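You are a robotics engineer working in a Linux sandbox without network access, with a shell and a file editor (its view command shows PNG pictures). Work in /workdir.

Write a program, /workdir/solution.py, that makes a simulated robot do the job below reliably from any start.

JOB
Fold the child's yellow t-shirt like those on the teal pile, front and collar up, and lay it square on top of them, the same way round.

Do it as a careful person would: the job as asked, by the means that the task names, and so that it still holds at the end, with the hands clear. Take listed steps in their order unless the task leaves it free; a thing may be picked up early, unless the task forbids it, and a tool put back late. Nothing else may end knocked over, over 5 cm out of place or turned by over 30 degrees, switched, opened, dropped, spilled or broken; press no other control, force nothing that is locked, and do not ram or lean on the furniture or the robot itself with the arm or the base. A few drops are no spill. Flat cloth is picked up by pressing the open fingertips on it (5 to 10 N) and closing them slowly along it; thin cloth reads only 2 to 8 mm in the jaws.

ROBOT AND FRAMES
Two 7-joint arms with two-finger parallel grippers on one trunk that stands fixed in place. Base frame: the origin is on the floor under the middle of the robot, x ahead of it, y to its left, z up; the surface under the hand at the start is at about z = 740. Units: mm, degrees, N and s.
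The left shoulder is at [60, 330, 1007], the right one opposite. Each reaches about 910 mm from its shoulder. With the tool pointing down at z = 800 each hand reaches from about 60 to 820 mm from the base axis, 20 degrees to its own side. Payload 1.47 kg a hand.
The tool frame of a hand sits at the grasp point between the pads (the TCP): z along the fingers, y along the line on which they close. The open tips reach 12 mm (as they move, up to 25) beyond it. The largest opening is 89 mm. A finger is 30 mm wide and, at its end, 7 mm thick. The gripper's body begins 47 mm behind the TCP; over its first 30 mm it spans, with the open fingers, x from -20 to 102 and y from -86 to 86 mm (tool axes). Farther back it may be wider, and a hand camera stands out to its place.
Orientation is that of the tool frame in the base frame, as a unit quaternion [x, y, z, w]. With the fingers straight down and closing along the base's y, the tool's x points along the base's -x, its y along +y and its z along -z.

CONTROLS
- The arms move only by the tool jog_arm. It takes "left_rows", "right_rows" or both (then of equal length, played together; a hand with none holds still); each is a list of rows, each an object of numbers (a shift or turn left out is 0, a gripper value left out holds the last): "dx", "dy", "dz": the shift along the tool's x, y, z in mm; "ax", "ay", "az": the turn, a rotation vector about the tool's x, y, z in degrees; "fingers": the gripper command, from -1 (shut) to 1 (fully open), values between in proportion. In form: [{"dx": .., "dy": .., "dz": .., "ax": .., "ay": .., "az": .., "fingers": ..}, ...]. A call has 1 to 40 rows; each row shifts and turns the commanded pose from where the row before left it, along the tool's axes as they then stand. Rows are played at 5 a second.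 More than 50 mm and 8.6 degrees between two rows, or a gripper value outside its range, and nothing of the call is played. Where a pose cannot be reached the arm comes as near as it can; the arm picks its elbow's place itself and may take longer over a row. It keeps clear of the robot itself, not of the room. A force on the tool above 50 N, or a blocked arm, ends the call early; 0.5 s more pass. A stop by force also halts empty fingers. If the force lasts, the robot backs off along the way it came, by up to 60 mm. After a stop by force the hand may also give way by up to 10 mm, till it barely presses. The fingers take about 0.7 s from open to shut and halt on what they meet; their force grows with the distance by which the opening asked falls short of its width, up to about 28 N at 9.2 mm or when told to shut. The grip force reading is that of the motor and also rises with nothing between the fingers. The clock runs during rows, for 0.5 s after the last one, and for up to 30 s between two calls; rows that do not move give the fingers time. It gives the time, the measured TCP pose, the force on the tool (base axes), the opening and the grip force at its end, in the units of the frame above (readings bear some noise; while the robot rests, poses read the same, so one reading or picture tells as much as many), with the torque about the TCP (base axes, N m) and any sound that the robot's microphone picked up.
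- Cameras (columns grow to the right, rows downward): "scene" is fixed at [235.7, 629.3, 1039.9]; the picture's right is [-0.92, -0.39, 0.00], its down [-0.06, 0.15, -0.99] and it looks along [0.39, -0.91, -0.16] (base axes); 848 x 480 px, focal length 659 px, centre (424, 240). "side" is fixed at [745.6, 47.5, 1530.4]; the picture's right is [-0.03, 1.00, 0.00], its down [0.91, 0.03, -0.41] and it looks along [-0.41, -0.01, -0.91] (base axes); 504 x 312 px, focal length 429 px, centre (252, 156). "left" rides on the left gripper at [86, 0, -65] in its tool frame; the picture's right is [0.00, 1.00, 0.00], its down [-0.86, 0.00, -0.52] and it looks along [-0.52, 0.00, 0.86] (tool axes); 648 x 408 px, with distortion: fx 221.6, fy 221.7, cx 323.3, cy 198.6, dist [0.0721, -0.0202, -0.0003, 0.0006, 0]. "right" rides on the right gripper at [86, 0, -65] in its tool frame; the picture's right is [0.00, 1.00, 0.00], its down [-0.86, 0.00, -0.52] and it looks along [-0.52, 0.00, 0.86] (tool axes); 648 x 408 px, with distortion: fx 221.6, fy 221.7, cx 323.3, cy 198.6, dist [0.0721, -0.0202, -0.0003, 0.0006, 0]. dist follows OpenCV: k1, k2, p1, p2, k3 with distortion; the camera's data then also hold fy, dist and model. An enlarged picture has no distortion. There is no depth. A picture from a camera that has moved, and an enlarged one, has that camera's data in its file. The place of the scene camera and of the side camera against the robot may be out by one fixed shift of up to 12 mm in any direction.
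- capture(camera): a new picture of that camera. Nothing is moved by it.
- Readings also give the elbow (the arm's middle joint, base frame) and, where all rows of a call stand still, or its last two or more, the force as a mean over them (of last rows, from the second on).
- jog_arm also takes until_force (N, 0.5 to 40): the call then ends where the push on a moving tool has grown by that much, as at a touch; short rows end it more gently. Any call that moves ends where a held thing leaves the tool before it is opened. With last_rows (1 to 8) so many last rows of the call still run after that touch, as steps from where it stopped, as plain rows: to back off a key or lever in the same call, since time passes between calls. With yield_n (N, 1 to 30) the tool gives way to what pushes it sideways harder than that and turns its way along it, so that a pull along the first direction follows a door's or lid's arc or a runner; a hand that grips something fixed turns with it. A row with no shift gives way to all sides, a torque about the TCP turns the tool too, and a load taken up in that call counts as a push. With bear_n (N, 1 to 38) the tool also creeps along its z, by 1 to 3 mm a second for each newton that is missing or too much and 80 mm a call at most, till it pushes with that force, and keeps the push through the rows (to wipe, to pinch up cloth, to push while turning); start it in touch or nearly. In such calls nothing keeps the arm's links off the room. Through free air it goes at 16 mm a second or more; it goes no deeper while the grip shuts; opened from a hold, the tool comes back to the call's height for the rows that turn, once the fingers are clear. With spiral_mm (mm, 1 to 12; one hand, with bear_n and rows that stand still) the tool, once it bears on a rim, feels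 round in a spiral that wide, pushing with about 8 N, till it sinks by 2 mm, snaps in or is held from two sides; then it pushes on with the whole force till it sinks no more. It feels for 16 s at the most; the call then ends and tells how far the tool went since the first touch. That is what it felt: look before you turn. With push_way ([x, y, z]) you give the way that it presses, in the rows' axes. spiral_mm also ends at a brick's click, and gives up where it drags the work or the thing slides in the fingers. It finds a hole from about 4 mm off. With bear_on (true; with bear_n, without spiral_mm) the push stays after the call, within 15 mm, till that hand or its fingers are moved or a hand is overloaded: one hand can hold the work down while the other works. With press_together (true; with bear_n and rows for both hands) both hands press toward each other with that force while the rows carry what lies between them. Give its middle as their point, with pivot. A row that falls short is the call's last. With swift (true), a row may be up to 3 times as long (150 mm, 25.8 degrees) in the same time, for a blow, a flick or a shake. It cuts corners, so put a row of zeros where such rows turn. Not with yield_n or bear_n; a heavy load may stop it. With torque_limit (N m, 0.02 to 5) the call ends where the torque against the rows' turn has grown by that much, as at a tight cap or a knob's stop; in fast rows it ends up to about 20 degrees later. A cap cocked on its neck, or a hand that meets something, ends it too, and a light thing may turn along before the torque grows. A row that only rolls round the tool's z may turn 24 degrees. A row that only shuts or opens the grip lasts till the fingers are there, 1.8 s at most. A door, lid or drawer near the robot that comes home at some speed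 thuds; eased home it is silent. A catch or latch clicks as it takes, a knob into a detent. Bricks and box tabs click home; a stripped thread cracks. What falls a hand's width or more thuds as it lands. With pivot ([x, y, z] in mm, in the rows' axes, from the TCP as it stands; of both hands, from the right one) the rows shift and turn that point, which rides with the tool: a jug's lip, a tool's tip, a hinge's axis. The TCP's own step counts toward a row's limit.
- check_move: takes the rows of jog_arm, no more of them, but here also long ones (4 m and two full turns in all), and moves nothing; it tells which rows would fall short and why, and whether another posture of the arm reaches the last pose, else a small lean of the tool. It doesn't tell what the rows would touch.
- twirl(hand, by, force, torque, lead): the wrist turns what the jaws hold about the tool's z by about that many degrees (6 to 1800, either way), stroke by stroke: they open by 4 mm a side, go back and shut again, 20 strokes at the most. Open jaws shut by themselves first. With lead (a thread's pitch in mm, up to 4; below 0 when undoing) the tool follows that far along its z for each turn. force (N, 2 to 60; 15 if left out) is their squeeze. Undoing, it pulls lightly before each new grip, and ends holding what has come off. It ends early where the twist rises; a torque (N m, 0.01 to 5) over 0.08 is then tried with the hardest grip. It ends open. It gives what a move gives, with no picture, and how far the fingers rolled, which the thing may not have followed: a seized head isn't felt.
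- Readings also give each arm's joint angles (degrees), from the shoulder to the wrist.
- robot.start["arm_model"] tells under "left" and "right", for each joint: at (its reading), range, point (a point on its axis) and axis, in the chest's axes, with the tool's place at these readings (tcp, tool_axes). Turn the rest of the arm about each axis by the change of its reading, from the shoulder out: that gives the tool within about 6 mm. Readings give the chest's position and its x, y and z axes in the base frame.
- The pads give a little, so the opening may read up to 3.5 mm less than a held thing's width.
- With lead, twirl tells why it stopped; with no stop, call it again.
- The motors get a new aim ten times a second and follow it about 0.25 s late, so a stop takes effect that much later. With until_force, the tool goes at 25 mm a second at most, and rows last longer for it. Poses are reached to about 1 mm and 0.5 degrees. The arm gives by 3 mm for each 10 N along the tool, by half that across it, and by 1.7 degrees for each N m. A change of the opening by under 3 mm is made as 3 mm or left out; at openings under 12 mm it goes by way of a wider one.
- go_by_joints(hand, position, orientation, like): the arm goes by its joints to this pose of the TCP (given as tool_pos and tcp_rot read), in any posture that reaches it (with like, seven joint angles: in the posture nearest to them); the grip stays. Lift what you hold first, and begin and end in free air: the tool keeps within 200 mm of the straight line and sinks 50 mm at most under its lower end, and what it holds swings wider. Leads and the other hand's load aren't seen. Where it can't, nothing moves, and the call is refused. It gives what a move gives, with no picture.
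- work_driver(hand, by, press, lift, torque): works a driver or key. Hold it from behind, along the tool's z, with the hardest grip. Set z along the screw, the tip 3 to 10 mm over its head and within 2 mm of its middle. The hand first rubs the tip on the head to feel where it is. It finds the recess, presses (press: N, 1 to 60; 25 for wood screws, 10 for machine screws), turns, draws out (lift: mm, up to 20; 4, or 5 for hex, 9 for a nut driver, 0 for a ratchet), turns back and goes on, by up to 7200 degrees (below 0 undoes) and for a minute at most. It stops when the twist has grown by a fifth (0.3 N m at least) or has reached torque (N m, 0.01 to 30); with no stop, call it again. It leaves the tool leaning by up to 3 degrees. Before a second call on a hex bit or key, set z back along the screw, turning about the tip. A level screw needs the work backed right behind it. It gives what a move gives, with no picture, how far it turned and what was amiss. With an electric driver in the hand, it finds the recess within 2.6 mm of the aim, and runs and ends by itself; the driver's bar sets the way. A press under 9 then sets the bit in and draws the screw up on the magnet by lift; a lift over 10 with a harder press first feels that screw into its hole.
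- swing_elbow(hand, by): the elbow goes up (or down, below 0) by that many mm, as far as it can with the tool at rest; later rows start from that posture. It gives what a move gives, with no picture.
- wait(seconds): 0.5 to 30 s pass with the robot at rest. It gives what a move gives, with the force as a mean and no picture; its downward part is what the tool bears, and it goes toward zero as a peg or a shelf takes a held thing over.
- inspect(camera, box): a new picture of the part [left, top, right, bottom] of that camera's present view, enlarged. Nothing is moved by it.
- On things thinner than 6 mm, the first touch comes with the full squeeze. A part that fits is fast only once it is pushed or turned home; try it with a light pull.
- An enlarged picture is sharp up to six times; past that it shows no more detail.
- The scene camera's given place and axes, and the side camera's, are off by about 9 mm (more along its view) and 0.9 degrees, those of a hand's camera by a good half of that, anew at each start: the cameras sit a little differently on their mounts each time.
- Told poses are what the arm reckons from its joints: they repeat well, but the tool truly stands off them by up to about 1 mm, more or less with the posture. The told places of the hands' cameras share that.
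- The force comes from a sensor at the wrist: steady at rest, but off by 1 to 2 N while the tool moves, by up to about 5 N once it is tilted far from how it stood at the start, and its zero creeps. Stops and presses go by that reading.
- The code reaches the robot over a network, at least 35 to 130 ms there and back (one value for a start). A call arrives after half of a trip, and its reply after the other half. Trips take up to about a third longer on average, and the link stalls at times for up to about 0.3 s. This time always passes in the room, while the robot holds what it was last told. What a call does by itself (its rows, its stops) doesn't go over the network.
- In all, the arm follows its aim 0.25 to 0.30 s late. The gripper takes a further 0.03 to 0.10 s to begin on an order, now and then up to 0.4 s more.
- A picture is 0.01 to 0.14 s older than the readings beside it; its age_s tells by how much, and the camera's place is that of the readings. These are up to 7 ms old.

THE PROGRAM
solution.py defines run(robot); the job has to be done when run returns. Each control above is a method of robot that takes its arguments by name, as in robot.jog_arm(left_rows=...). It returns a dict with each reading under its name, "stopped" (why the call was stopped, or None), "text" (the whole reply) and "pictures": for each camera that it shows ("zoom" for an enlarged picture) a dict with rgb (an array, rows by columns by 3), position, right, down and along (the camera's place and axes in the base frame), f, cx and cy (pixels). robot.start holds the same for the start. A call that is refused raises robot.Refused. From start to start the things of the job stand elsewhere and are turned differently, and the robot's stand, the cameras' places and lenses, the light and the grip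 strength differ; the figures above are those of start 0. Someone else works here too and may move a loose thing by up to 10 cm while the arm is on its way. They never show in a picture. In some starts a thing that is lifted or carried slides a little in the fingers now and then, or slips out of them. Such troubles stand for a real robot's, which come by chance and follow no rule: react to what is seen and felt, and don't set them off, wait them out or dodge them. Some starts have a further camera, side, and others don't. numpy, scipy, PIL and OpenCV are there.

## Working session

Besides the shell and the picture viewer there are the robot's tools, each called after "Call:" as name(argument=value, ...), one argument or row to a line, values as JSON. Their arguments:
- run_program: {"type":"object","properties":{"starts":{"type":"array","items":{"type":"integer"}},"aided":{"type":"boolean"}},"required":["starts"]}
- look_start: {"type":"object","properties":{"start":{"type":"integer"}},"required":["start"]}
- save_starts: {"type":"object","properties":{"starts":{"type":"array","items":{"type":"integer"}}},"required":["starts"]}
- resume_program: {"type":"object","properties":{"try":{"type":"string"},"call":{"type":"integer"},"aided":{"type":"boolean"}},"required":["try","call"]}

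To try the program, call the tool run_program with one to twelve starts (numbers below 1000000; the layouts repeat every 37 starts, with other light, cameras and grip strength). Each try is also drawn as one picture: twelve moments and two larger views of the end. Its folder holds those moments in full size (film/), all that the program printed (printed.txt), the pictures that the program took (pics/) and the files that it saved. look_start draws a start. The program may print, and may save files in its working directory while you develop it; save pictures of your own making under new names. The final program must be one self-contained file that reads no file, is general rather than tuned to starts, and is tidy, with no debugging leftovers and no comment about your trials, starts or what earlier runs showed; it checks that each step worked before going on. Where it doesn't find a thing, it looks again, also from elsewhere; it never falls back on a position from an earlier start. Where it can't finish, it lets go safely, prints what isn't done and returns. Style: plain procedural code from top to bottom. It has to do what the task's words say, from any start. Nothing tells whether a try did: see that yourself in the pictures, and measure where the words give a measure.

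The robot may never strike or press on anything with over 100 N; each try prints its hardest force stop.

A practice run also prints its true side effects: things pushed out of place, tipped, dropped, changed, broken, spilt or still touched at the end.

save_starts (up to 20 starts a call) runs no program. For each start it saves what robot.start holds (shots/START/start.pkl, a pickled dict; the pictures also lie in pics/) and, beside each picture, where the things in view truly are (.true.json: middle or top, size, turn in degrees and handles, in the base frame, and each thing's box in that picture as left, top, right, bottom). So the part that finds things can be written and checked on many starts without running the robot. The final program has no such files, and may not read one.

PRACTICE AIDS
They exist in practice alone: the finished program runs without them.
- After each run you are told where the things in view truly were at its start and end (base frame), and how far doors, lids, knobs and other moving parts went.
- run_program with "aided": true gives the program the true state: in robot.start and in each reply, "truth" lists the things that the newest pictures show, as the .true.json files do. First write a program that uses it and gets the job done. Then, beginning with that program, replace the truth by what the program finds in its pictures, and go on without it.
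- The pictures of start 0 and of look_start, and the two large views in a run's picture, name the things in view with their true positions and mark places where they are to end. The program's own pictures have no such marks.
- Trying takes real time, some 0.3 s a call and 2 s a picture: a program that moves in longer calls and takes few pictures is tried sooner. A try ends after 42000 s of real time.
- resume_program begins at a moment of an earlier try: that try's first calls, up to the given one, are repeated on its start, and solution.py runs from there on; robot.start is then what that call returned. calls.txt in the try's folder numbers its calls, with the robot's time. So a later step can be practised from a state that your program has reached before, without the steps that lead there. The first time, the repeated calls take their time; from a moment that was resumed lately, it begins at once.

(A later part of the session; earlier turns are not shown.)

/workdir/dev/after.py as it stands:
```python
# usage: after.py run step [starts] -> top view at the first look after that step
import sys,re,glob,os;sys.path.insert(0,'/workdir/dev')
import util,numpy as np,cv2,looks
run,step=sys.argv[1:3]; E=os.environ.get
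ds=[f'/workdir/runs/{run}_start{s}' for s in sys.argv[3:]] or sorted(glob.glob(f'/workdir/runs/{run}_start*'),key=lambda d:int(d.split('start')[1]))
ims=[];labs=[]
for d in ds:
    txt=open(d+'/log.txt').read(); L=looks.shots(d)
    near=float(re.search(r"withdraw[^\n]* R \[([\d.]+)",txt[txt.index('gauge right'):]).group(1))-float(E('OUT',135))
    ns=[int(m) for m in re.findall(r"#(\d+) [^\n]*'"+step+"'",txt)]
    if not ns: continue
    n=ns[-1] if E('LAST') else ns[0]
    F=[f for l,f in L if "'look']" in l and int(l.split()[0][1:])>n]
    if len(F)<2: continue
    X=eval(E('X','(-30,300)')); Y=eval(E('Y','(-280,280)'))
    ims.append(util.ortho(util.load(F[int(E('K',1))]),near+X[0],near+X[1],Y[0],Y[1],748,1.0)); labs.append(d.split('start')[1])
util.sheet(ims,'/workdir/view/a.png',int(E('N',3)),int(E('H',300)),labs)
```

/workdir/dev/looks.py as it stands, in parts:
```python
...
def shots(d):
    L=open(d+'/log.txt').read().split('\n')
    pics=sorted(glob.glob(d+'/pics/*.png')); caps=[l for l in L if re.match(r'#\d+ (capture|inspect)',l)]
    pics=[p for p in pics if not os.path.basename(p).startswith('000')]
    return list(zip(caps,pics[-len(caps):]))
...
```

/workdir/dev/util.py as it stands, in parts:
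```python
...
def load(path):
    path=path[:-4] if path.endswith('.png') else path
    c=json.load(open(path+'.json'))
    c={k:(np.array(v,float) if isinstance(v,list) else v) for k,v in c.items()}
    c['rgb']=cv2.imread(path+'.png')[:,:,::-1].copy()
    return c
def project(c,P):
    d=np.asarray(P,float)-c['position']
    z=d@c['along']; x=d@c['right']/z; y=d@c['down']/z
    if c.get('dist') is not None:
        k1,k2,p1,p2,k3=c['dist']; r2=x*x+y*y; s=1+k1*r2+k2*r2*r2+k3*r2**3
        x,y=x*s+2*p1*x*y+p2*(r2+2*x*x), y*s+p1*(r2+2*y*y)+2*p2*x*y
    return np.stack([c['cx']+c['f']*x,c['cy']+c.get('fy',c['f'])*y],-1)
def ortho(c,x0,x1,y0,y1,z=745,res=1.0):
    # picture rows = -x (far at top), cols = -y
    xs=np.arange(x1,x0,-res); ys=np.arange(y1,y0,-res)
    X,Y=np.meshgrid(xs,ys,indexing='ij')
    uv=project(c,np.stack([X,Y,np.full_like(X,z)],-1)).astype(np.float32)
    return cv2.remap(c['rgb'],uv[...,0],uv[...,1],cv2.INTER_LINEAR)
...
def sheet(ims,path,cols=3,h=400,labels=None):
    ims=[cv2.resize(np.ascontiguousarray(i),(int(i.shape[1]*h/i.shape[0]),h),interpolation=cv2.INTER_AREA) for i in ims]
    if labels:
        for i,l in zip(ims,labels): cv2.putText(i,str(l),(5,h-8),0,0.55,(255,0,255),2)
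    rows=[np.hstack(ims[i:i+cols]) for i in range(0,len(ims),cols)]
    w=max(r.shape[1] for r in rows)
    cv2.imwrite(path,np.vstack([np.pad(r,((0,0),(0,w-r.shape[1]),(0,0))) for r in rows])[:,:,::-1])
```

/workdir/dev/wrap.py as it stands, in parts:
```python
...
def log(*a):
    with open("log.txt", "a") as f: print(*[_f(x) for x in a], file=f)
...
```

```bash
cd /workdir; sed -n '/^strip/,$p' runs/013_start3/log.txt | grep -v "^joints\|dev_pictures" | cut -c1-235; for s in 2 9; do grep -B3 "SETBACK\|^view" runs/013_start$s/log.txt | tail -12 | cut -c1-230; done
```

```text
strip {middle: [484.5 6.2], axis: [-0.999 0.050], length: 426.0, width: 169.0}
#74 t=155.1 jog_arm ['pinch', 'fold_in_half'] L [313.8, 84.2, 837.6] w35.2 F[0.0, 0.8, -0.1] R [290.0, -54.4, 837.9] w36.0 F[0.3, 0.4, 0.0] 
#75 capture left ['shoot', 'pinch'] gap 35.2
snap left 21.5 18.0
#76 capture right ['shoot', 'pinch'] gap 36.0
   TRUE [469.0, 5.0, 749.0] [[687.0, 48.0, 755.0], [671.0, -35.0, 769.0], [388.0, 39.0, 747.0], [355.0, -34.0, 758.0]] [279.0, 14.0, 742.0] 0.460 779.0
snap right 25.5 18.0
#77 t=156.3 jog_arm ['pinch', 'fold_in_half'] L [308.9, 85.0, 785.6] w35.2 F[0.3, 0.4, 0.0] R [282.4, -52.6, 785.2] w36.0 F[0.7, 0.1, -0.2] 
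#78 t=160.3 jog_arm ['pinch', 'fold_in_half'] L [327.3, 78.6, 771.0] w5.6 F[-1.6, -0.1, 5.6] R [300.1, -49.5, 770.3] w6.0 F[-1.5, 0.5, 7.3] 
#79 t=165.5 jog_arm ['fold_in_half', 'run'] L [651.5, 63.2, 785.4] w3.2 F[0.4, -0.2, 0.9] R [665.6, -68.6, 783.2] w3.2 F[0.1, 0.6, 2.6] 
#80 t=167.7 jog_arm ['let_go', 'fold_in_half'] L [697.2, 60.7, 825.2] w34.4 F[0.1, 0.4, -0.3] R [711.9, -70.8, 821.1] w34.4 F[0.6, 0.3, -0.3] 
#81 t=173.3 jog_arm ['withdraw', 'look'] L [344.1, 150.6, 1155.7] w88.8 F[0.5, 0.1, 0.1] R [343.1, -151.0, 1155.8] w88.4 F[0.2, 0.0, 0.2] 
#82 capture left ['shoot', 'look'] gap 88.8
#83 capture right ['shoot', 'look'] gap 88.4
   TRUE [588.0, -1.000, 756.0] [[689.0, 46.0, 754.0], [677.0, -26.0, 765.0], [579.0, 29.0, 764.0], [597.0, -28.0, 750.0]] [679.0, -2.0, 767.0] 0.240 787.0
packet {middle: [606.6 0.069], axis: [-0.998 0.062], length: 218.2, width: 173.0}
#84 t=177.4 jog_arm ['view_from_above', 'lay_on_pile'] R [546.3, -58.3, 1095.2] w88.4 F[0.6, 0.2, 0.1] 
#85 capture right ['shoot', 'view_from_above'] gap 88.4
   TRUE [588.0, -1.000, 756.0] [[689.0, 46.0, 754.0], [677.0, -26.0, 765.0], [579.0, 29.0, 764.0], [597.0, -28.0, 750.0]] [679.0, -2.0, 767.0] 0.240 787.0
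   TRUE [588.0, -1.000, 756.0] [[689.0, 46.0, 754.0], [677.0, -26.0, 765.0], [579.0, 29.0, 764.0], [597.0, -28.0, 750.0]] [679.0, -2.0, 767.0] 0.240 787.0
#89 t=181.3 jog_arm ['view_of_pile', 'measure_pile'] R [411.0, -490.3, 1093.4] w88.4 F[0.6, 0.0, -0.3] 
#90 capture right ['shoot', 'view_of_pile'] gap 88.4
   TRUE [588.0, -1.000, 756.0] [[689.0, 46.0, 754.0], [677.0, -26.0, 765.0], [579.0, 29.0, 764.0], [597.0, -28.0, 750.0]] [679.0, -2.0, 767.0] 0.240 787.0
pile {middle: [410.3 -437.2], axis: [0.999 0.032], length: 214.0, width: 175.0} [10.0, -0.436]
#91 t=186.1 jog_arm ['push_board', 'lay_on_pile'] R [585.3, -437.1, 789.4] w45.6 F[0.3, 0.1, 0.2] 
push True [21.6, 32.5, -36.0, 111.2, 26.7, 45.1, -29.4]
#92 t=188.2 jog_arm ['push_board', 'lay_on_pile'] R [584.9, -437.4, 767.1] w45.6 F[0.3, 0.2, 0.1] 
#93 t=190.1 jog_arm ['push_board', 'lay_on_pile'] R [485.7, -436.3, 767.6] w45.6 F[4.8, -0.6, 1.5] 
pushed [25.8, 19.9, -38.3, 134.6, 24.1, 31.8, -31.6]
#94 t=191.9 jog_arm ['push_board', 'lay_on_pile'] R [503.4, -437.3, 963.5] w45.6 F[0.1, 0.0, 0.5] 
#95 t=195.9 jog_arm ['push_board', 'lay_on_pile'] R [334.8, -592.8, 790.9] w45.6 F[0.5, 0.1, 0.3] 
push True [12.4, 5.5, -55.0, 147.0, 8.7, 30.4, 39.8]
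#96 t=197.3 jog_arm ['push_board', 'lay_on_pile'] R [335.3, -592.0, 766.3] w45.6 F[0.1, 0.0, 0.1] 
#97 t=203.3 jog_arm ['push_board', 'lay_on_pile'] R [336.7, -123.4, 765.7] w45.6 F[0.0, -3.2, 1.2] 
pushed [47.4, 2.5, -10.4, 154.4, 0.900, 23.5, 125.9]
#98 t=205.1 jog_arm ['push_board', 'lay_on_pile'] R [335.5, -143.6, 965.2] w45.6 F[0.3, -0.1, 0.4] 
#99 t=210.3 jog_arm ['view_of_pile', 'measure_pile'] R [334.6, -50.8, 1092.9] w88.8 F[0.9, 0.1, -0.3] 
#100 capture right ['shoot', 'view_of_pile'] gap 88.8
   TRUE [588.0, -1.000, 756.0] [[689.0, 46.0, 754.0], [677.0, -26.0, 765.0], [579.0, 29.0, 764.0], [597.0, -28.0, 750.0]] [679.0, -2.0, 767.0] 0.240 787.0
pile {middle: [332.6 2.7], axis: [1.000 0.028], length: 213.0, width: 175.0} [-0.615, 10.3]
#101 t=213.1 jog_arm ['withdraw', 'lay_on_pile'] L [342.3, 149.9, 1155.7] w88.8 F[0.3, 0.5, 0.2] R [343.2, -150.4, 1155.3] w88.8 F[0.1, 0.2, 0.2] 
#102 t=215.4 go_by_joints ['reset_posture', 'withdraw'] R [343.0, -149.7, 1154.8] w88.8 F[-0.1, 0.3, 0.3] 
#103 t=224.0 jog_arm ['pinch', 'lay_on_pile'] L [521.3, 69.4, 849.4] w32.5 F[0.0, 0.1, 0.2] R [512.1, -56.1, 850.0] w32.5 F[0.5, -0.2, -0.4] 
#104 capture left ['shoot', 'pinch'] gap 32.5
snap left 19.5 19.0
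#105 capture right ['shoot', 'pinch'] gap 32.5
   TRUE [588.0, -1.000, 756.0] [[689.0, 46.0, 754.0], [677.0, -26.0, 765.0], [579.0, 29.0, 764.0], [597.0, -28.0, 750.0]] [679.0, -2.0, 767.0] 0.240 787.0
snap right 16.5 19.0
#106 t=225.2 jog_arm ['pinch', 'lay_on_pile'] L [519.9, 69.8, 797.3] w32.5 F[0.2, 0.3, 0.1] R [516.0, -57.8, 797.3] w32.5 F[-0.2, 0.1, -0.1] 
#107 t=229.8 jog_arm ['pinch', 'lay_on_pile'] L [535.9, 61.5, 774.1] w8.4 F[-2.1, 0.6, 7.6] R [531.8, -51.1, 774.8] w7.2 F[-1.6, 0.4, 7.4] 
#108 t=233.4 jog_arm ['lay_on_pile', 'run'] L [367.2, 60.8, 855.6] w7.6 F[0.4, 0.2, 0.0] R [369.5, -52.7, 856.1] w6.4 F[0.8, 0.1, -0.5] 
   TRUE [434.0, 4.0, 793.0] [[531.0, 77.0, 760.0], [534.0, -21.0, 758.0], [426.0, 34.0, 814.0], [449.0, -32.0, 779.0]] [509.0, 5.0, 756.0] 0.220 853.0
#112 t=236.3 jog_arm ['lay_on_pile', 'run'] L [248.2, 56.0, 827.5] w8.0 F[1.6, 0.4, 2.1] R [250.8, -55.9, 827.9] w6.4 F[1.2, -0.4, 2.1] 
#113 t=238.5 jog_arm ['let_go', 'lay_on_pile'] L [232.0, 55.1, 866.9] w36.4 F[0.2, 0.2, 0.0] R [233.3, -56.2, 867.8] w35.6 F[0.9, 0.0, 0.0] 
#114 t=239.8 jog_arm ['lay_on_pile', 'run'] L [231.7, 95.4, 984.2] w36.4 F[0.0, 0.4, 0.0] R [233.5, -96.6, 984.6] w35.6 F[0.6, 0.2, -0.3] 
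#115 t=244.2 jog_arm ['withdraw', 'lay_on_pile'] L [343.6, 149.7, 1155.3] w88.8 F[0.6, 0.5, 0.2] R [343.8, -149.4, 1154.3] w88.8 F[0.6, -0.2, -0.2] 
#116 t=247.2 jog_arm ['view_of_pile', 'lay_on_pile'] R [333.1, -55.9, 1093.2] w88.8 F[0.7, -0.3, -0.1] 
#117 capture right ['shoot', 'view_of_pile'] gap 88.8
   TRUE [327.0, 0.000, 802.0] [[434.0, 73.0, 805.0], [445.0, -23.0, 795.0], [311.0, 29.0, 814.0], [346.0, -35.0, 799.0]] [410.0, -1.000, 799.0] 0.260 831.0
   TRUE [327.0, 0.000, 802.0] [[434.0, 73.0, 805.0], [445.0, -23.0, 795.0], [311.0, 29.0, 814.0], [346.0, -35.0, 799.0]] [410.0, -1.000, 799.0] 0.260 831.0
#121 t=252.1 jog_arm ['push_board', 'lay_on_pile'] R [158.0, 2.1, 789.8] w46.0 F[0.1, -0.1, 0.2] 
push True [63.1, -2.3, 10.7, 154.1, 0.600, 28.3, -107.0]
#122 t=253.6 jog_arm ['push_board', 'lay_on_pile'] R [157.6, 2.4, 767.6] w46.0 F[0.1, 0.0, 0.1] 
#123 t=255.4 jog_arm ['push_board', 'lay_on_pile'] R [259.7, 2.9, 767.6] w46.4 F[-3.7, -0.4, 1.5] 
pushed [53.5, 8.3, 5.3, 145.9, -1.7, 25.9, -120.1]
#124 t=257.2 jog_arm ['push_board', 'lay_on_pile'] R [239.9, 2.2, 965.3] w46.0 F[0.4, -0.4, -0.3] 
#125 t=259.0 jog_arm ['push_board', 'lay_on_pile'] R [299.3, 56.0, 965.1] w46.0 F[0.1, -0.2, 0.2] 
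   !! right hand out of reach, approached as far as the arm can: row 6 (row 6: the arm would meet the other arm; short by 17.0 mm and 7.0 degrees)
push False [54.3, -2.7, 3.8, 120.4, 0.200, 62.3, -91.1]
#126 t=266.3 jog_arm ['push_board', 'lay_on_pile'] R [300.9, 61.0, 802.9] w51.6 F[-1.7, 0.0, 4.2] stopped in row 34 (right hand): the force on the tool passed its limit at 54 N (the readings are from after the stop); the commanded pose
#127 t=271.3 jog_arm ['push_board', 'lay_on_pile'] R [409.5, -307.2, 796.8] w44.8 F[-0.1, 0.1, 0.3] 
pushed [23.1, -3.4, -19.6, 153.6, -3.0, 29.3, -143.1]
#128 t=273.1 jog_arm ['push_board', 'lay_on_pile'] R [409.6, -286.1, 964.9] w44.8 F[0.1, -0.1, 0.0] 
#129 t=275.4 jog_arm ['view_of_pile', 'lay_on_pile'] R [411.2, -495.8, 1094.2] w88.8 F[0.8, 0.2, -0.3] 
#130 capture right ['shoot', 'view_of_pile'] gap 88.8
   TRUE [488.0, -189.0, 789.0] [[411.0, -77.0, 811.0], [509.0, -68.0, 811.0], [468.0, -218.0, 807.0], [520.0, -168.0, 794.0]] [483.0, -118.0, 799.0] 0.260 823.0
#131 t=278.5 jog_arm ['withdraw', 'run'] L [343.4, 149.3, 1154.7] w88.8 F[0.3, 0.4, 0.0] R [343.4, -150.1, 1156.3] w88.8 F[-0.1, -0.3, 0.2] 
wall 3356.1
   TRUE [524.0, -96.0, 772.0] [[445.0, -100.0, 741.0], [517.0, -91.0, 741.0], [573.0, -194.0, 741.0], [469.0, -19.0, 741.0]] [608.0, -118.0, 745.0] 0.200 851.0
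view None
--
#37 capture left ['shoot', 'look'] gap 88.8
#38 capture right ['shoot', 'look'] gap 88.8
   TRUE [392.0, -8.0, 747.0] [[583.0, 134.0, 743.0], [579.0, -173.0, 742.0], [314.0, -233.0, 747.0], [328.0, 229.0, 741.0]] [396.0, -3.0, 746.0] 0.680 770.0
view {middle: [587.8 -23.1], axis: [-1.000 -0.009], width: 296.6, length: 295.4, misfit: 2.7}
--
#48 capture left ['shoot', 'look'] gap 88.8
#49 capture right ['shoot', 'look'] gap 88.5
   TRUE [480.0, 11.0, 745.0] [[700.0, 152.0, 742.0], [699.0, -105.0, 742.0], [377.0, -225.0, 748.0], [378.0, 241.0, 741.0]] [290.0, 6.0, 742.0] 0.910 762.0
view None
   TRUE [524.0, 8.0, 744.0] [[730.0, 153.0, 742.0], [744.0, -109.0, 742.0], [411.0, -228.0, 751.0], [415.0, 234.0, 748.0]] [333.0, 4.0, 742.0] 0.930 764.0
view {middle: [748.9 9.9], axis: [-1.000 0.023], width: 291.3, length: 423.9, misfit: 2.0}
--
#66 t=118.4 jog_arm ['pinch', 'fold_side'] L [430.0, 209.3, 767.0] w2.0 F[0.4, 1.9, 6.8] R [708.1, 142.4, 771.6] w1.7 F[-0.6, 1.1, 6.8] 
#67 t=120.7 jog_arm ['fold_side', 'fold_sides'] L [438.9, 151.3, 837.4] w2.0 F[0.2, -0.3, -0.2] R [705.3, 162.5, 771.0] w1.7 F[0.4, -2.1, 8.6] 
   !! left hand out of reach, approached as far as the arm can: row 5 (row 5: the arm would meet the other arm; short by 7.0 mm and 0.0 degrees)
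SETBACK the way is blocked
--
#70 capture left ['shoot', 'look'] gap 88.8
#71 capture right ['shoot', 'look'] gap 88.8
   TRUE [535.0, 50.0, 747.0] [[734.0, 173.0, 742.0], [742.0, -10.0, 763.0], [428.0, 57.0, 755.0], [429.0, 229.0, 744.0]] [347.0, 1.000, 742.0] 0.670 778.0
view None
```

```bash
cd /workdir; rm -f view/a.png; X="(-30,560)" N=4 H=330 python dev/after.py 013 unfold_collar; cp view/a.png view/b.png; LAST=1 X="(-30,560)" Y="(-200,200)" N=6 H=370 python dev/after.py 013 fold_side;  cp view/a.png view/c.png
```

```text
(no output)
```

View /workdir/view/b.png

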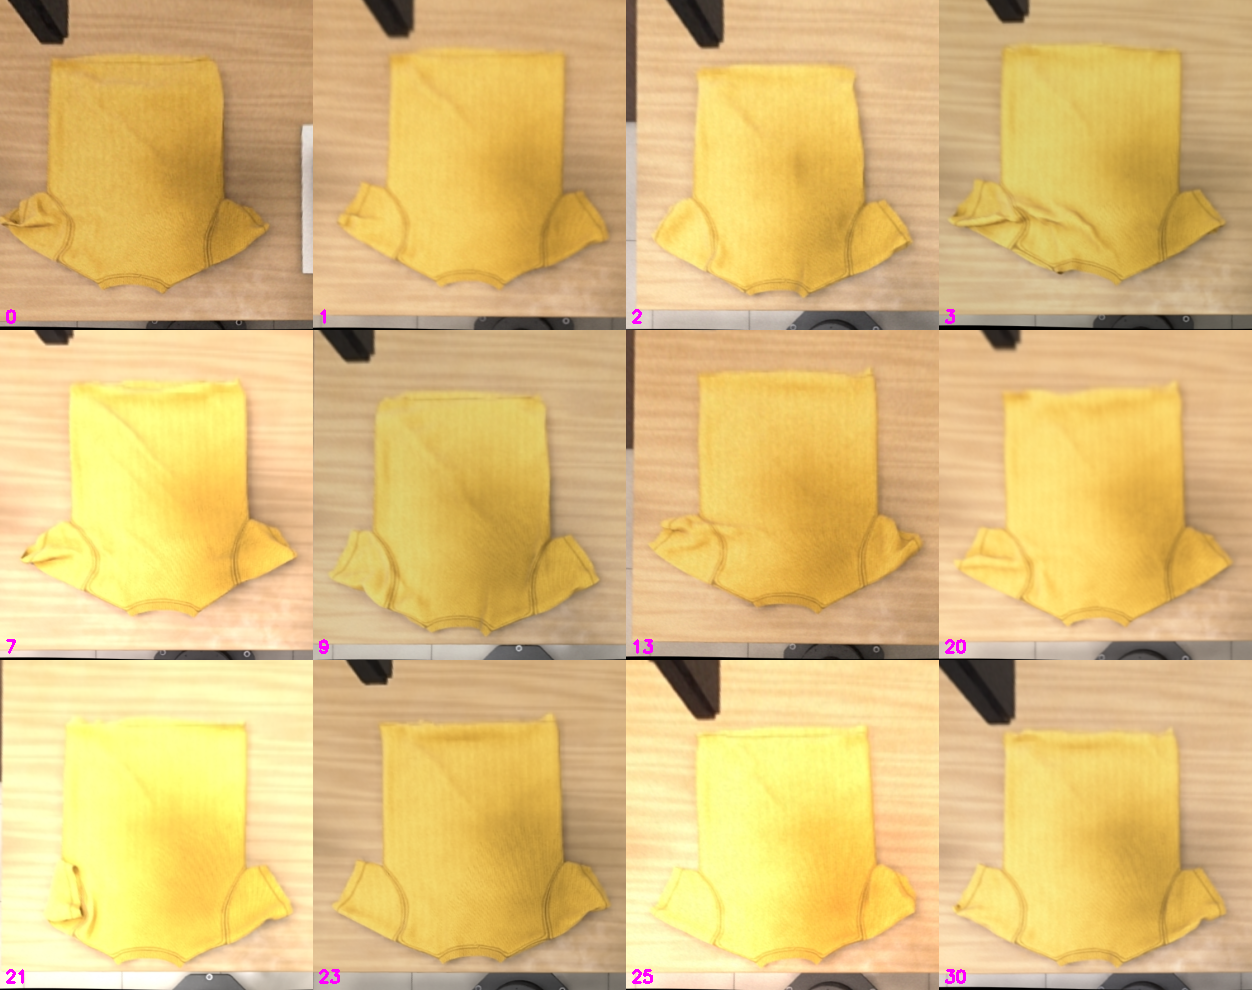

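View /workdir/view/c.png

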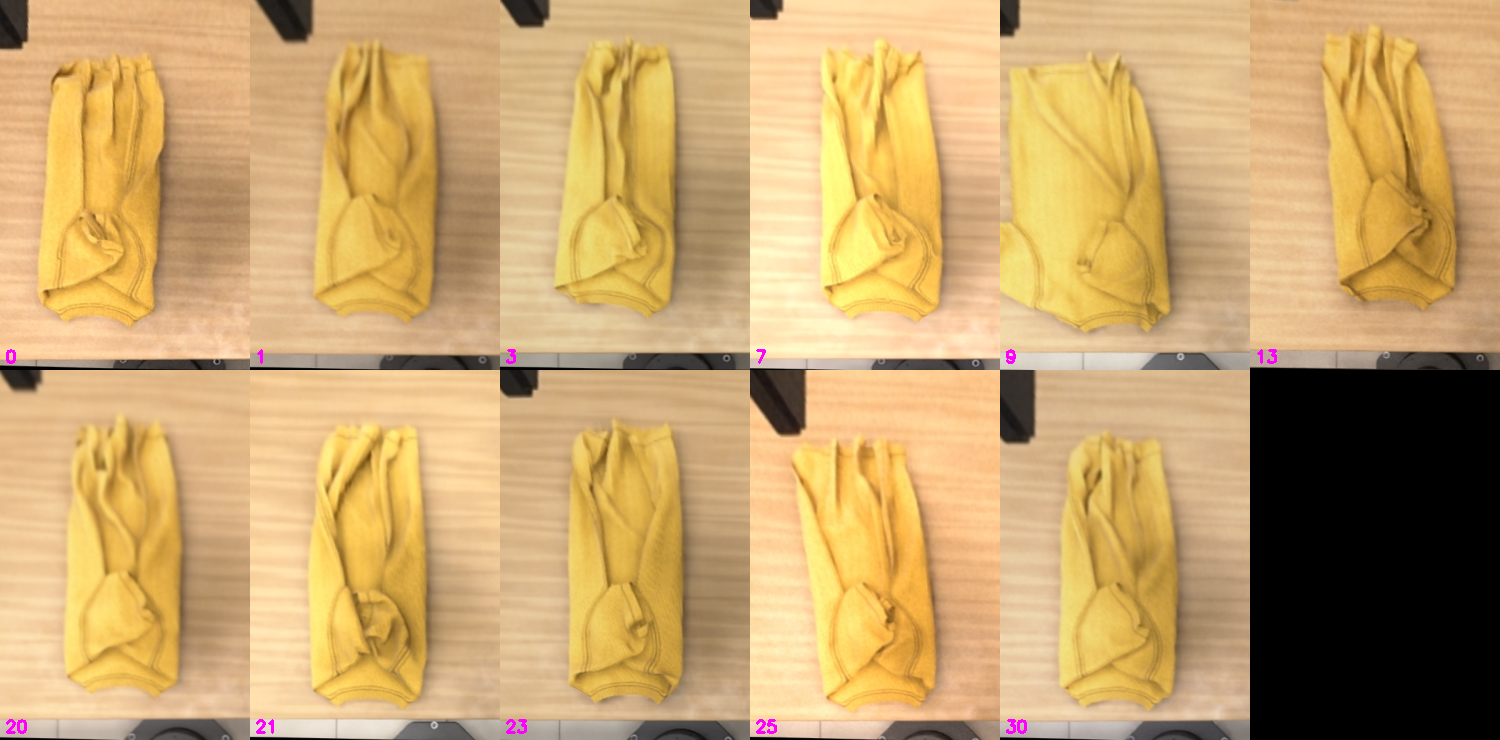

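```bash
cd /workdir; rm -f view/a.png; cat > dev/pk.py <<'E'
import sys;sys.path.insert(0,'/workdir/dev')
import util,looks,numpy as np,cv2,re,glob
run=sys.argv[1]; ims=[];labs=[]
ds=[f'/workdir/runs/{run}_start{s}' for s in sys.argv[2:]] or sorted(glob.glob(f'/workdir/runs/{run}_start*'),key=lambda d:int(d.split('start')[1]))
for d in ds:
    L=looks.shots(d); txt=open(d+'/log.txt').read()
    D=[f for l,f in L if 'dev_pictures' in l]
    if len(D)<9: continue
    def crop(f,P,r):
        c=util.load(f); u=util.project(c,np.array(P,float)); k=int(r*c['f']/np.linalg.norm(P-c['position'])); im=np.pad(c['rgb'],((600,600),(600,600),(0,0)))
        u=np.clip(u,-300,900).astype(int)+600
        return cv2.resize(im[u[1]-k:u[1]+k,u[0]-k:u[0]+k],(260,260),interpolation=cv2.INTER_CUBIC)
    k=[float(x) for x in re.findall(r'packet \{middle: \[(\S+) (\S+)\]',txt)[-1]]
    p=[float(x) for x in re.findall(r'pile \{middle: \[(\S+) (\S+)\]',txt)[-1]]
    A=[f for l,f in L if 'view_from_above' in l]; V=[f for l,f in L if 'view_of_pile' in l]
    ims+=[util.ortho(util.load(A[0]),k[0]-170,k[0]+170,k[1]-170,k[1]+170,758,1.3),crop(D[0],np.array([*k,760]),170),crop(D[3],np.array([p[0]+100,p[1],800]),190),crop(D[6],np.array([*p,790]),170)]
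    ims.append(util.ortho(util.load(V[2]),p[0]-170,p[0]+170,p[1]-170,p[1]+170,805,1.3))
    labs+=[d.split('start')[1],'','','','']
util.sheet(ims,'/workdir/view/a.png',5,260,labs)
E
python dev/pk.py 013 0 1 3 7 13; cp view/a.png view/b.png;  python dev/pk.py 013 20 21 23 25 30
```

```text
(no output)
```

View /workdir/view/b.png

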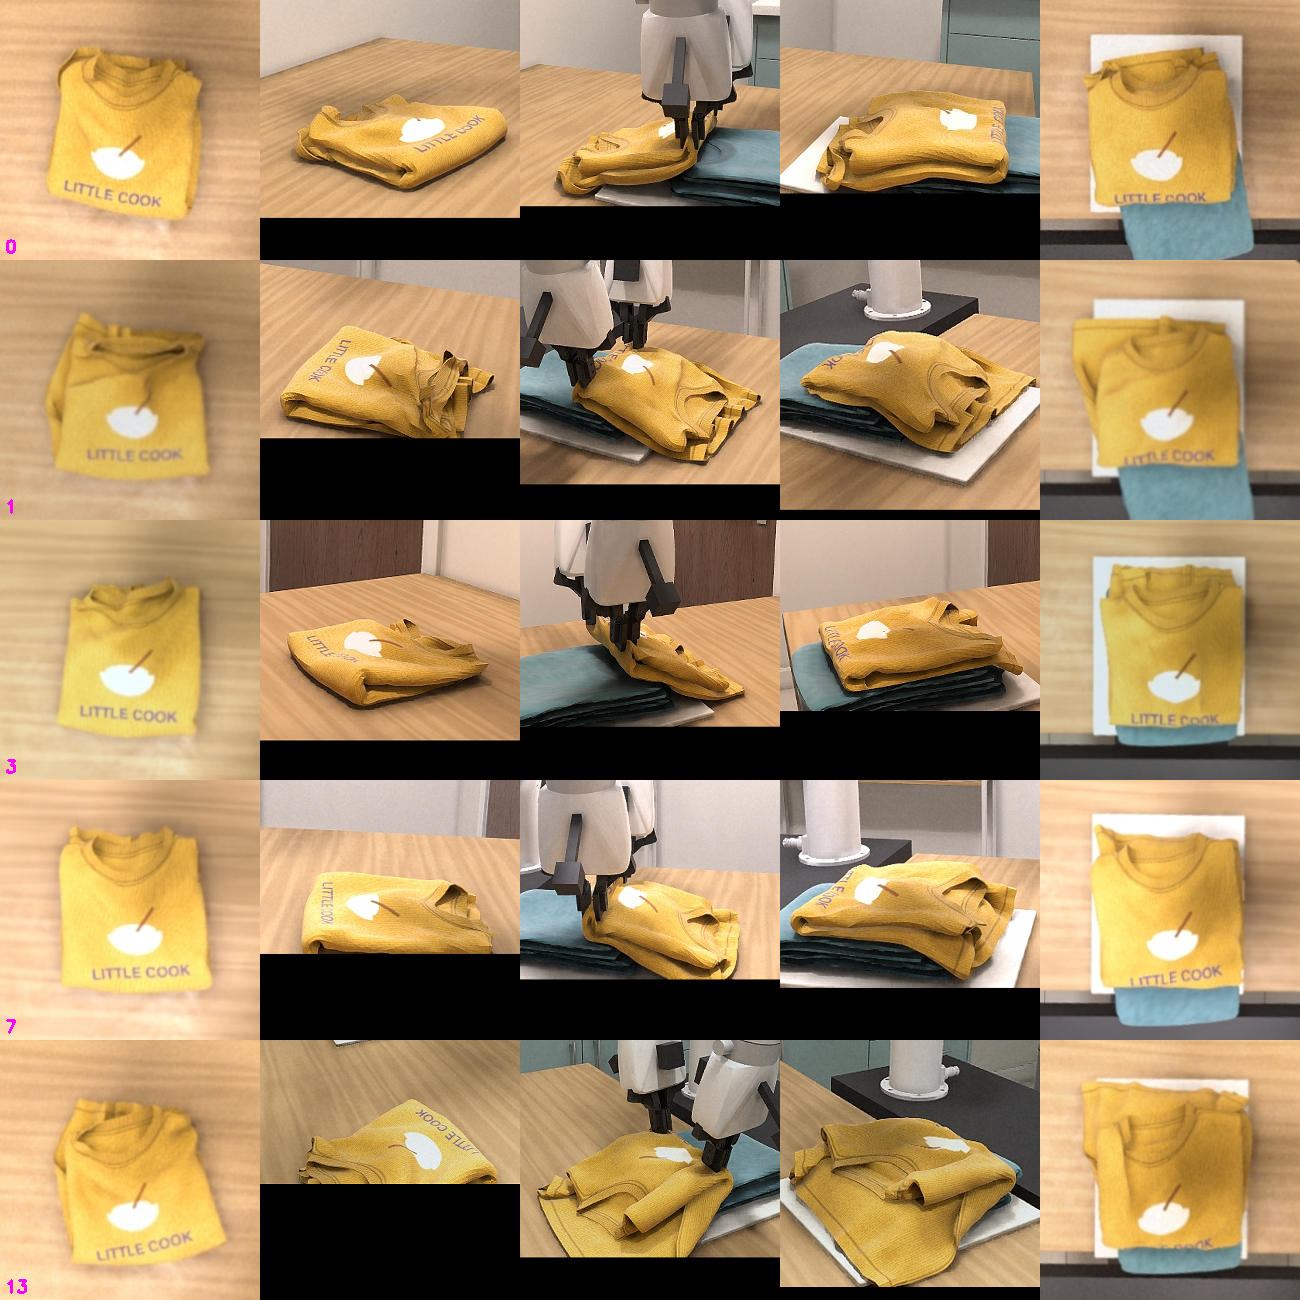

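View /workdir/view/a.png

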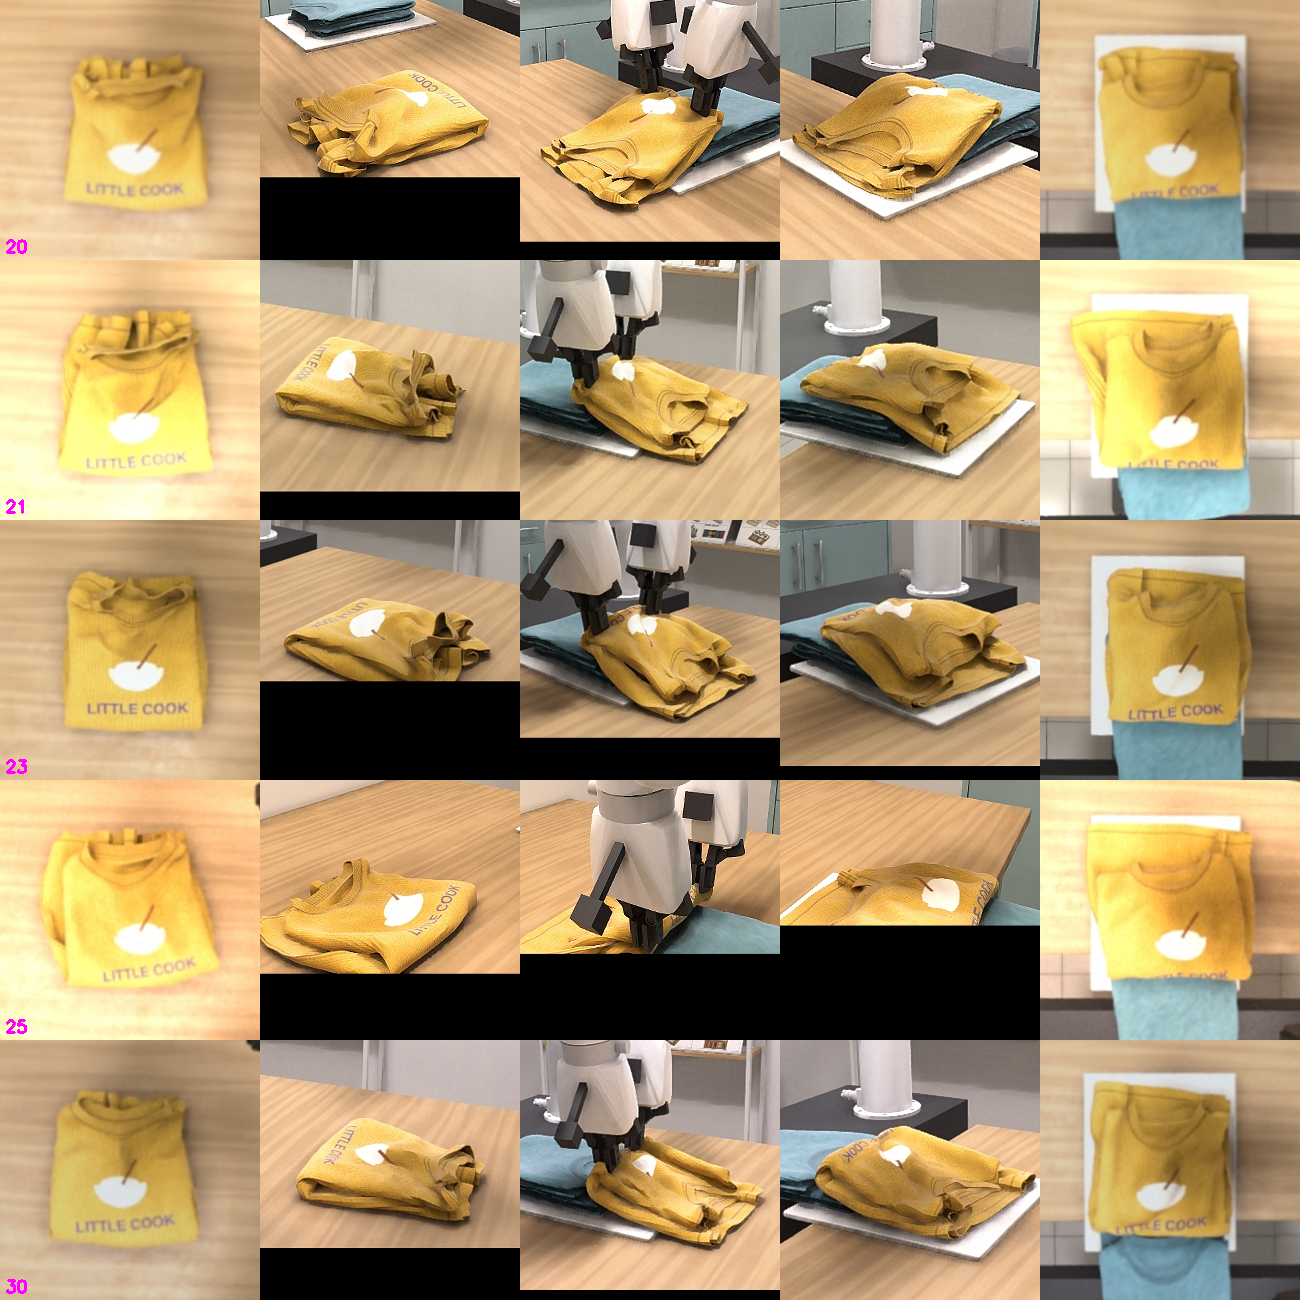

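```bash
cd /workdir; rm -f view/a.png; OUT=135 LAST=1 X="(-60,520)" Y="(-200,200)" N=6 H=370 python dev/after.py 011 fold_side; grep -h "^start" runs/011_start*/log.txt | cut -c1-170 | head -0; sed -n '/^neck/,/^strip/p' runs/013_start1/log.txt | grep -v "^joints\|capture\|withdraw" | cut -c1-200
```

```text
neck [256.4 5.4] 0.921 [-1.000 0.026] [-1.000 0.026]
#52 t=104.0 jog_arm ['pinch', 'fold_side'] L [653.6, -141.0, 827.2] w26.1 F[0.1, -0.2, -0.2] R [348.3, -222.8, 830.4] w26.1 F[-0.1, -0.1, 0.4] 
   TRUE [461.0, 3.0, 743.0] [[669.0, 153.0, 742.0], [677.0, -157.0, 742.0], [340.0, -233.0, 750.0], [367.0, 239.0, 743.0]] [266.0, 6.0, 742.0] 0.980 757.0
snap right 16.5 16.0
snap left 14.5 16.0
#55 t=105.6 jog_arm ['pinch', 'fold_side'] L [653.0, -144.6, 779.1] w26.1 F[0.1, 0.0, 0.1] R [348.3, -225.4, 775.6] w26.1 F[0.0, -0.1, 0.2] 
#56 t=109.3 jog_arm ['pinch', 'fold_side'] L [659.4, -134.9, 770.0] w4.7 F[-0.6, -1.8, 6.7] R [350.0, -211.7, 767.3] w5.1 F[-0.9, -2.4, 8.1] 
#57 t=111.8 jog_arm ['fold_side', 'fold_sides'] L [664.8, -59.3, 774.3] w4.7 F[0.1, -0.7, 2.5] R [351.0, -88.7, 861.5] w2.0 F[0.1, -0.1, -0.1] 
#58 t=114.2 jog_arm ['let_go', 'fold_side'] L [665.7, -17.3, 812.6] w33.9 F[0.0, 0.0, 0.1] 
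#59 t=118.2 jog_arm ['fold_side', 'fold_sides'] L [539.7, 228.8, 916.0] w33.9 F[-0.3, -0.1, 0.1] R [356.0, 30.5, 779.1] w2.0 F[-0.1, -0.4, 0.7] 
#60 t=120.6 jog_arm ['let_go', 'fold_side'] R [357.6, 71.4, 819.2] w33.9 F[0.1, -0.2, 0.2] 
   TRUE [464.0, 34.0, 745.0] [[670.0, 155.0, 741.0], [670.0, -3.0, 762.0], [358.0, 46.0, 753.0], [367.0, 239.0, 743.0]] [268.0, 4.0, 742.0] 0.730 765.0
first fold 0.049 78.2 3.0 96.0
#64 t=127.9 jog_arm ['pinch', 'fold_side'] L [372.5, 225.5, 829.8] w25.7 F[-0.1, -0.1, 0.4] R [655.4, 135.4, 828.3] w25.7 F[0.2, 0.0, 0.5] 
snap left 20.5 16.0
   TRUE [464.0, 34.0, 745.0] [[670.0, 155.0, 741.0], [670.0, -3.0, 762.0], [358.0, 46.0, 753.0], [367.0, 239.0, 743.0]] [268.0, 4.0, 742.0] 0.730 765.0
snap right 19.5 16.0
#67 t=129.5 jog_arm ['pinch', 'fold_side'] L [371.7, 229.8, 774.8] w25.7 F[-0.3, 0.0, 0.1] R [653.1, 141.5, 779.9] w25.7 F[0.0, 0.3, 0.1] 
#68 t=133.2 jog_arm ['pinch', 'fold_side'] L [373.8, 218.1, 767.3] w3.1 F[-0.4, 2.1, 7.3] R [659.0, 132.0, 770.4] w3.9 F[-0.1, 1.8, 7.1] 
#69 t=135.9 jog_arm ['fold_side', 'fold_sides'] L [374.7, 100.6, 858.4] w2.3 F[-0.1, 0.2, 0.1] R [663.7, 79.8, 772.9] w3.9 F[-0.1, 0.3, 1.6] 
#70 t=138.2 jog_arm ['let_go', 'fold_side'] R [663.8, 39.1, 812.2] w33.5 F[0.1, 0.1, 0.1] 
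#71 t=141.9 jog_arm ['fold_side', 'fold_sides'] L [379.3, -16.1, 778.8] w2.3 F[-0.2, 0.2, 0.6] R [539.9, -229.7, 916.4] w33.5 F[0.4, -0.1, 0.3] 
#72 t=144.2 jog_arm ['let_go', 'fold_side'] L [380.1, -56.5, 818.5] w33.9 F[-0.3, 0.4, 0.3] 
   TRUE [467.0, 5.0, 749.0] [[697.0, 67.0, 742.0], [668.0, -10.0, 767.0], [364.0, 46.0, 752.0], [371.0, -33.0, 757.0]] [271.0, 10.0, 742.0] 0.500 774.0
strip {middle: [482.4 -1.1], axis: [-0.999 0.049], length: 438.0, width: 181.0}
```

View /workdir/view/a.png

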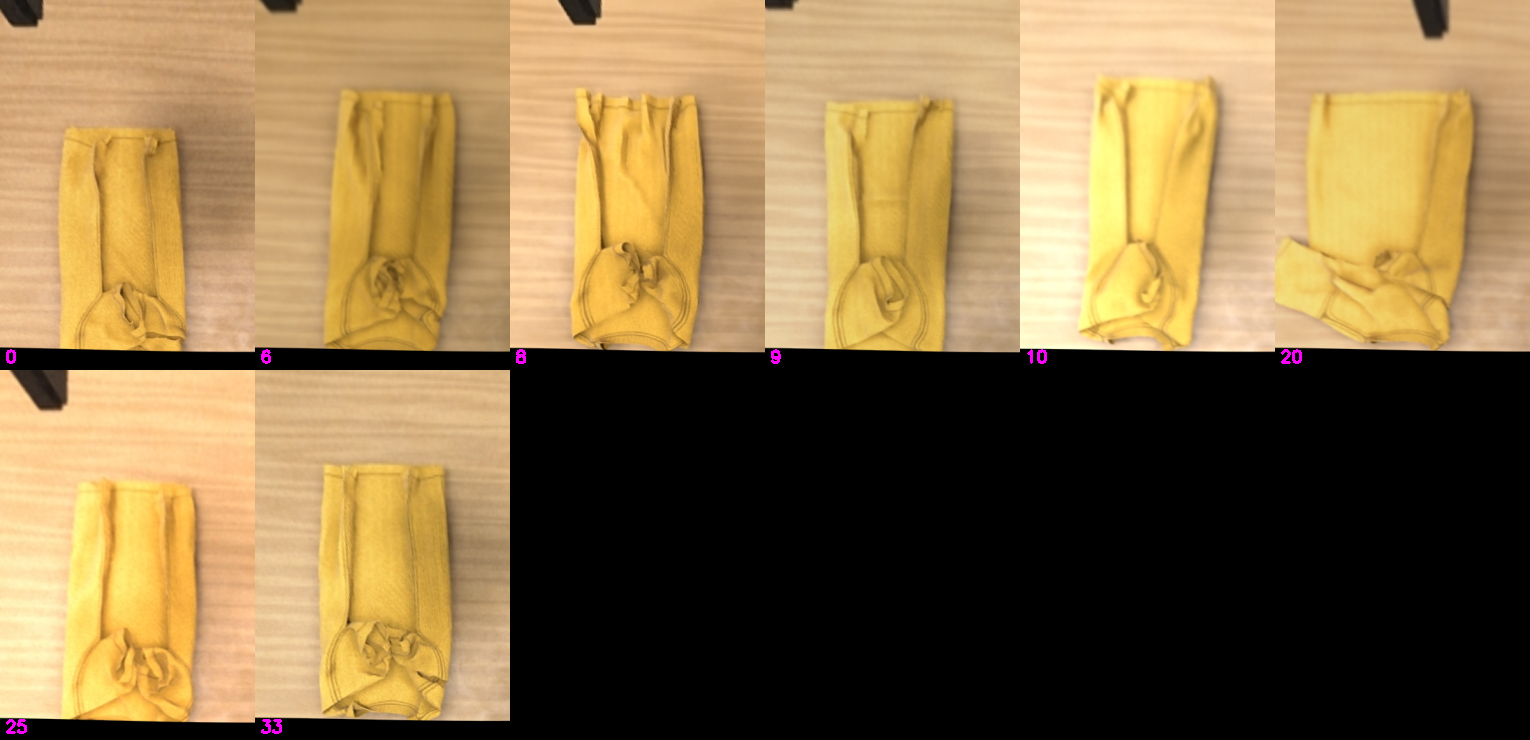

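```bash
cd /workdir; rm -f view/a.png; for s in 2 9 1; do echo == $s; grep -A14 -m1 "^view {" runs/013_start$s/log.txt | grep -v "capture\|joints" | cut -c1-200; done; python - <<'E'
import sys;sys.path.insert(0,'/workdir/dev')
import util,looks,re,numpy as np
ims=[];labs=[]
for s in (2,9,0,1,25):
    d=f'/workdir/runs/013_start{s}'; L=looks.shots(d); txt=open(d+'/log.txt').read()
    n=int(re.search(r"#(\d+) [^\n]*'unfold_collar'",txt).group(1))
    F=[f for l,f in L if "'look'" in l and int(l.split()[0][1:])>n]
    t=eval(re.findall(r"TRUE \[[^\]]*\] (\[\[.*?\]\])",txt[txt.index("'let_go', 'unfold_collar'"):])[0])
    x=t[0][0]
    ims.append(util.ortho(util.load(F[1]),x-150,x+50,-200,200,744,0.6)); labs.append(str(s))
util.sheet(ims,'/workdir/view/a.png',2,330,labs)
E
```

```text
== 2
view {middle: [587.8 -23.1], axis: [-1.000 -0.009], width: 296.6, length: 295.4, misfit: 2.7}
#39 t=79.1 jog_arm ['pinch', 'unfold_collar'] L [569.7, 106.2, 828.8] w26.0 F[0.0, -0.4, 0.2] R [573.6, -153.0, 829.5] w26.0 F[0.1, -0.4, 0.9] 
snap left 10.5 16.0
snap left 31.5 20
   TRUE [392.0, -8.0, 747.0] [[583.0, 134.0, 743.0], [579.0, -173.0, 742.0], [314.0, -233.0, 747.0], [328.0, 229.0, 741.0]] [396.0, -3.0, 746.0] 0.680 770.0
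snap right 5.5 16.0
snap right 21.5 20
#42 t=80.4 jog_arm ['pinch', 'unfold_collar'] L [565.1, 116.6, 775.7] w26.0 F[-0.1, -0.2, 0.2] R [562.0, -153.1, 775.1] w26.0 F[-0.1, 0.1, 0.3] 
#43 t=84.0 jog_arm ['pinch', 'unfold_collar'] L [555.6, 115.7, 767.7] w2.8 F[1.8, -0.1, 6.3] R [552.2, -152.9, 766.9] w2.0 F[1.8, 0.3, 7.5] 
#44 t=87.9 jog_arm ['unfold_collar', 'run'] L [254.2, 112.6, 1051.7] w2.5 F[-0.1, -0.4, -0.1] R [251.5, -156.9, 1051.6] w2.0 F[0.2, -0.4, 0.3] 
#45 t=91.9 jog_arm ['unfold_collar', 'run'] L [686.2, 137.4, 773.3] w2.5 F[-0.3, -0.2, -0.2] R [684.9, -133.9, 771.6] w2.0 F[-0.5, -0.2, 1.1] 
#46 t=94.1 jog_arm ['let_go', 'unfold_collar'] L [702.3, 138.0, 813.7] w33.6 F[-0.2, -0.1, -0.1] R [701.2, -134.0, 810.9] w33.9 F[0.3, -0.4, -0.2] 
#47 t=99.5 jog_arm ['withdraw', 'look'] L [390.5, 149.2, 1154.6] w88.8 F[-0.2, -0.3, 0.1] R [391.0, -152.5, 1155.5] w88.5 F[-0.2, -0.3, 0.9] 
== 9
view {middle: [601.5 -17.1], axis: [-1.000 -0.010], width: 314.8, length: 285.4, misfit: 2.6}
#39 t=66.7 jog_arm ['pinch', 'unfold_collar'] L [581.6, 120.5, 828.4] w26.1 F[0.0, 0.0, -0.2] R [587.9, -156.0, 829.8] w26.1 F[0.2, 0.0, -0.1] 
snap left 11.5 16.0
snap left 22.5 20
   TRUE [412.0, -9.0, 747.0] [[598.0, 134.0, 749.0], [595.0, -173.0, 745.0], [338.0, -234.0, 742.0], [345.0, 226.0, 742.0]] [425.0, -6.0, 746.0] 0.670 770.0
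snap right 8.5 16.0
snap right 17.5 20
#42 t=68.0 jog_arm ['pinch', 'unfold_collar'] L [579.8, 122.3, 776.0] w26.1 F[0.1, 0.1, -0.1] R [579.1, -151.9, 775.0] w26.1 F[-0.1, 0.1, 0.0] 
#43 t=71.6 jog_arm ['pinch', 'unfold_collar'] L [569.4, 122.0, 767.2] w2.3 F[1.8, -0.6, 7.1] R [570.4, -152.2, 767.4] w2.3 F[1.9, 0.0, 6.7] 
#44 t=75.4 jog_arm ['unfold_collar', 'run'] L [279.7, 117.5, 1071.6] w2.3 F[0.2, -0.3, -0.9] R [281.2, -155.4, 1074.1] w2.3 F[-0.3, -0.2, -0.6] 
#45 t=79.9 jog_arm ['unfold_collar', 'run'] L [727.2, 135.6, 771.3] w2.3 F[0.1, 0.0, -0.1] R [728.1, -136.7, 771.7] w2.0 F[-0.2, -0.1, 0.2] 
#46 t=82.1 jog_arm ['let_go', 'unfold_collar'] L [741.5, 136.4, 810.7] w33.7 F[0.2, 0.1, -0.7] R [742.7, -136.7, 811.2] w34.0 F[0.3, -0.1, 0.1] 
#47 t=87.5 jog_arm ['withdraw', 'look'] L [433.9, 151.1, 1156.0] w88.8 F[-0.1, -0.2, -0.2] R [433.1, -150.3, 1156.1] w88.8 F[-0.4, 0.1, 0.0] 
== 1
view {middle: [518.5 -10.4], axis: [-1.000 -0.005], width: 305.2, length: 295.3, misfit: 1.6}
#41 t=78.0 jog_arm ['pinch', 'unfold_collar'] L [503.3, 121.9, 830.5] w26.1 F[0.1, 0.4, -0.1] R [502.5, -141.4, 831.0] w26.1 F[-0.4, 0.3, -0.1] 
snap left 11.5 16.0
snap left 32.5 20
   TRUE [324.0, 1.000, 747.0] [[516.0, 146.0, 749.0], [511.0, -164.0, 742.0], [259.0, -223.0, 741.0], [246.0, 233.0, 747.0]] [324.0, 0.000, 746.0] 0.680 768.0
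snap right 8.5 16.0
snap right 22.5 20
#44 t=79.7 jog_arm ['pinch', 'unfold_collar'] L [497.1, 134.7, 775.4] w26.1 F[0.1, -0.3, 0.0] R [495.8, -146.1, 774.7] w26.1 F[-0.2, 0.3, -0.1] 
#45 t=83.3 jog_arm ['pinch', 'unfold_collar'] L [488.4, 134.0, 767.3] w4.3 F[1.5, 1.5, 7.9] R [485.5, -144.9, 767.2] w4.3 F[1.5, -0.6, 6.6] 
#46 t=87.3 jog_arm ['unfold_collar', 'run'] L [188.2, 133.2, 1074.3] w2.7 F[0.0, -0.1, -0.4] R [185.9, -147.0, 1073.9] w3.9 F[0.4, 0.4, -0.2] 
#47 t=91.8 jog_arm ['unfold_collar', 'run'] L [664.8, 136.1, 772.5] w2.7 F[-0.3, 0.0, 0.6] R [666.2, -138.8, 775.3] w3.9 F[-0.2, -0.3, 0.2] 
#48 t=94.1 jog_arm ['let_go', 'unfold_collar'] L [680.7, 136.7, 811.6] w33.5 F[0.1, 0.2, -0.5] R [681.1, -139.0, 814.9] w33.9 F[-0.1, -0.3, 0.1] 
#49 t=99.6 jog_arm ['withdraw', 'look'] L [345.1, 152.0, 1155.7] w88.9 F[0.1, 0.1, 0.0] R [345.6, -151.7, 1155.6] w88.9 F[0.1, -0.2, 0.4] 
```

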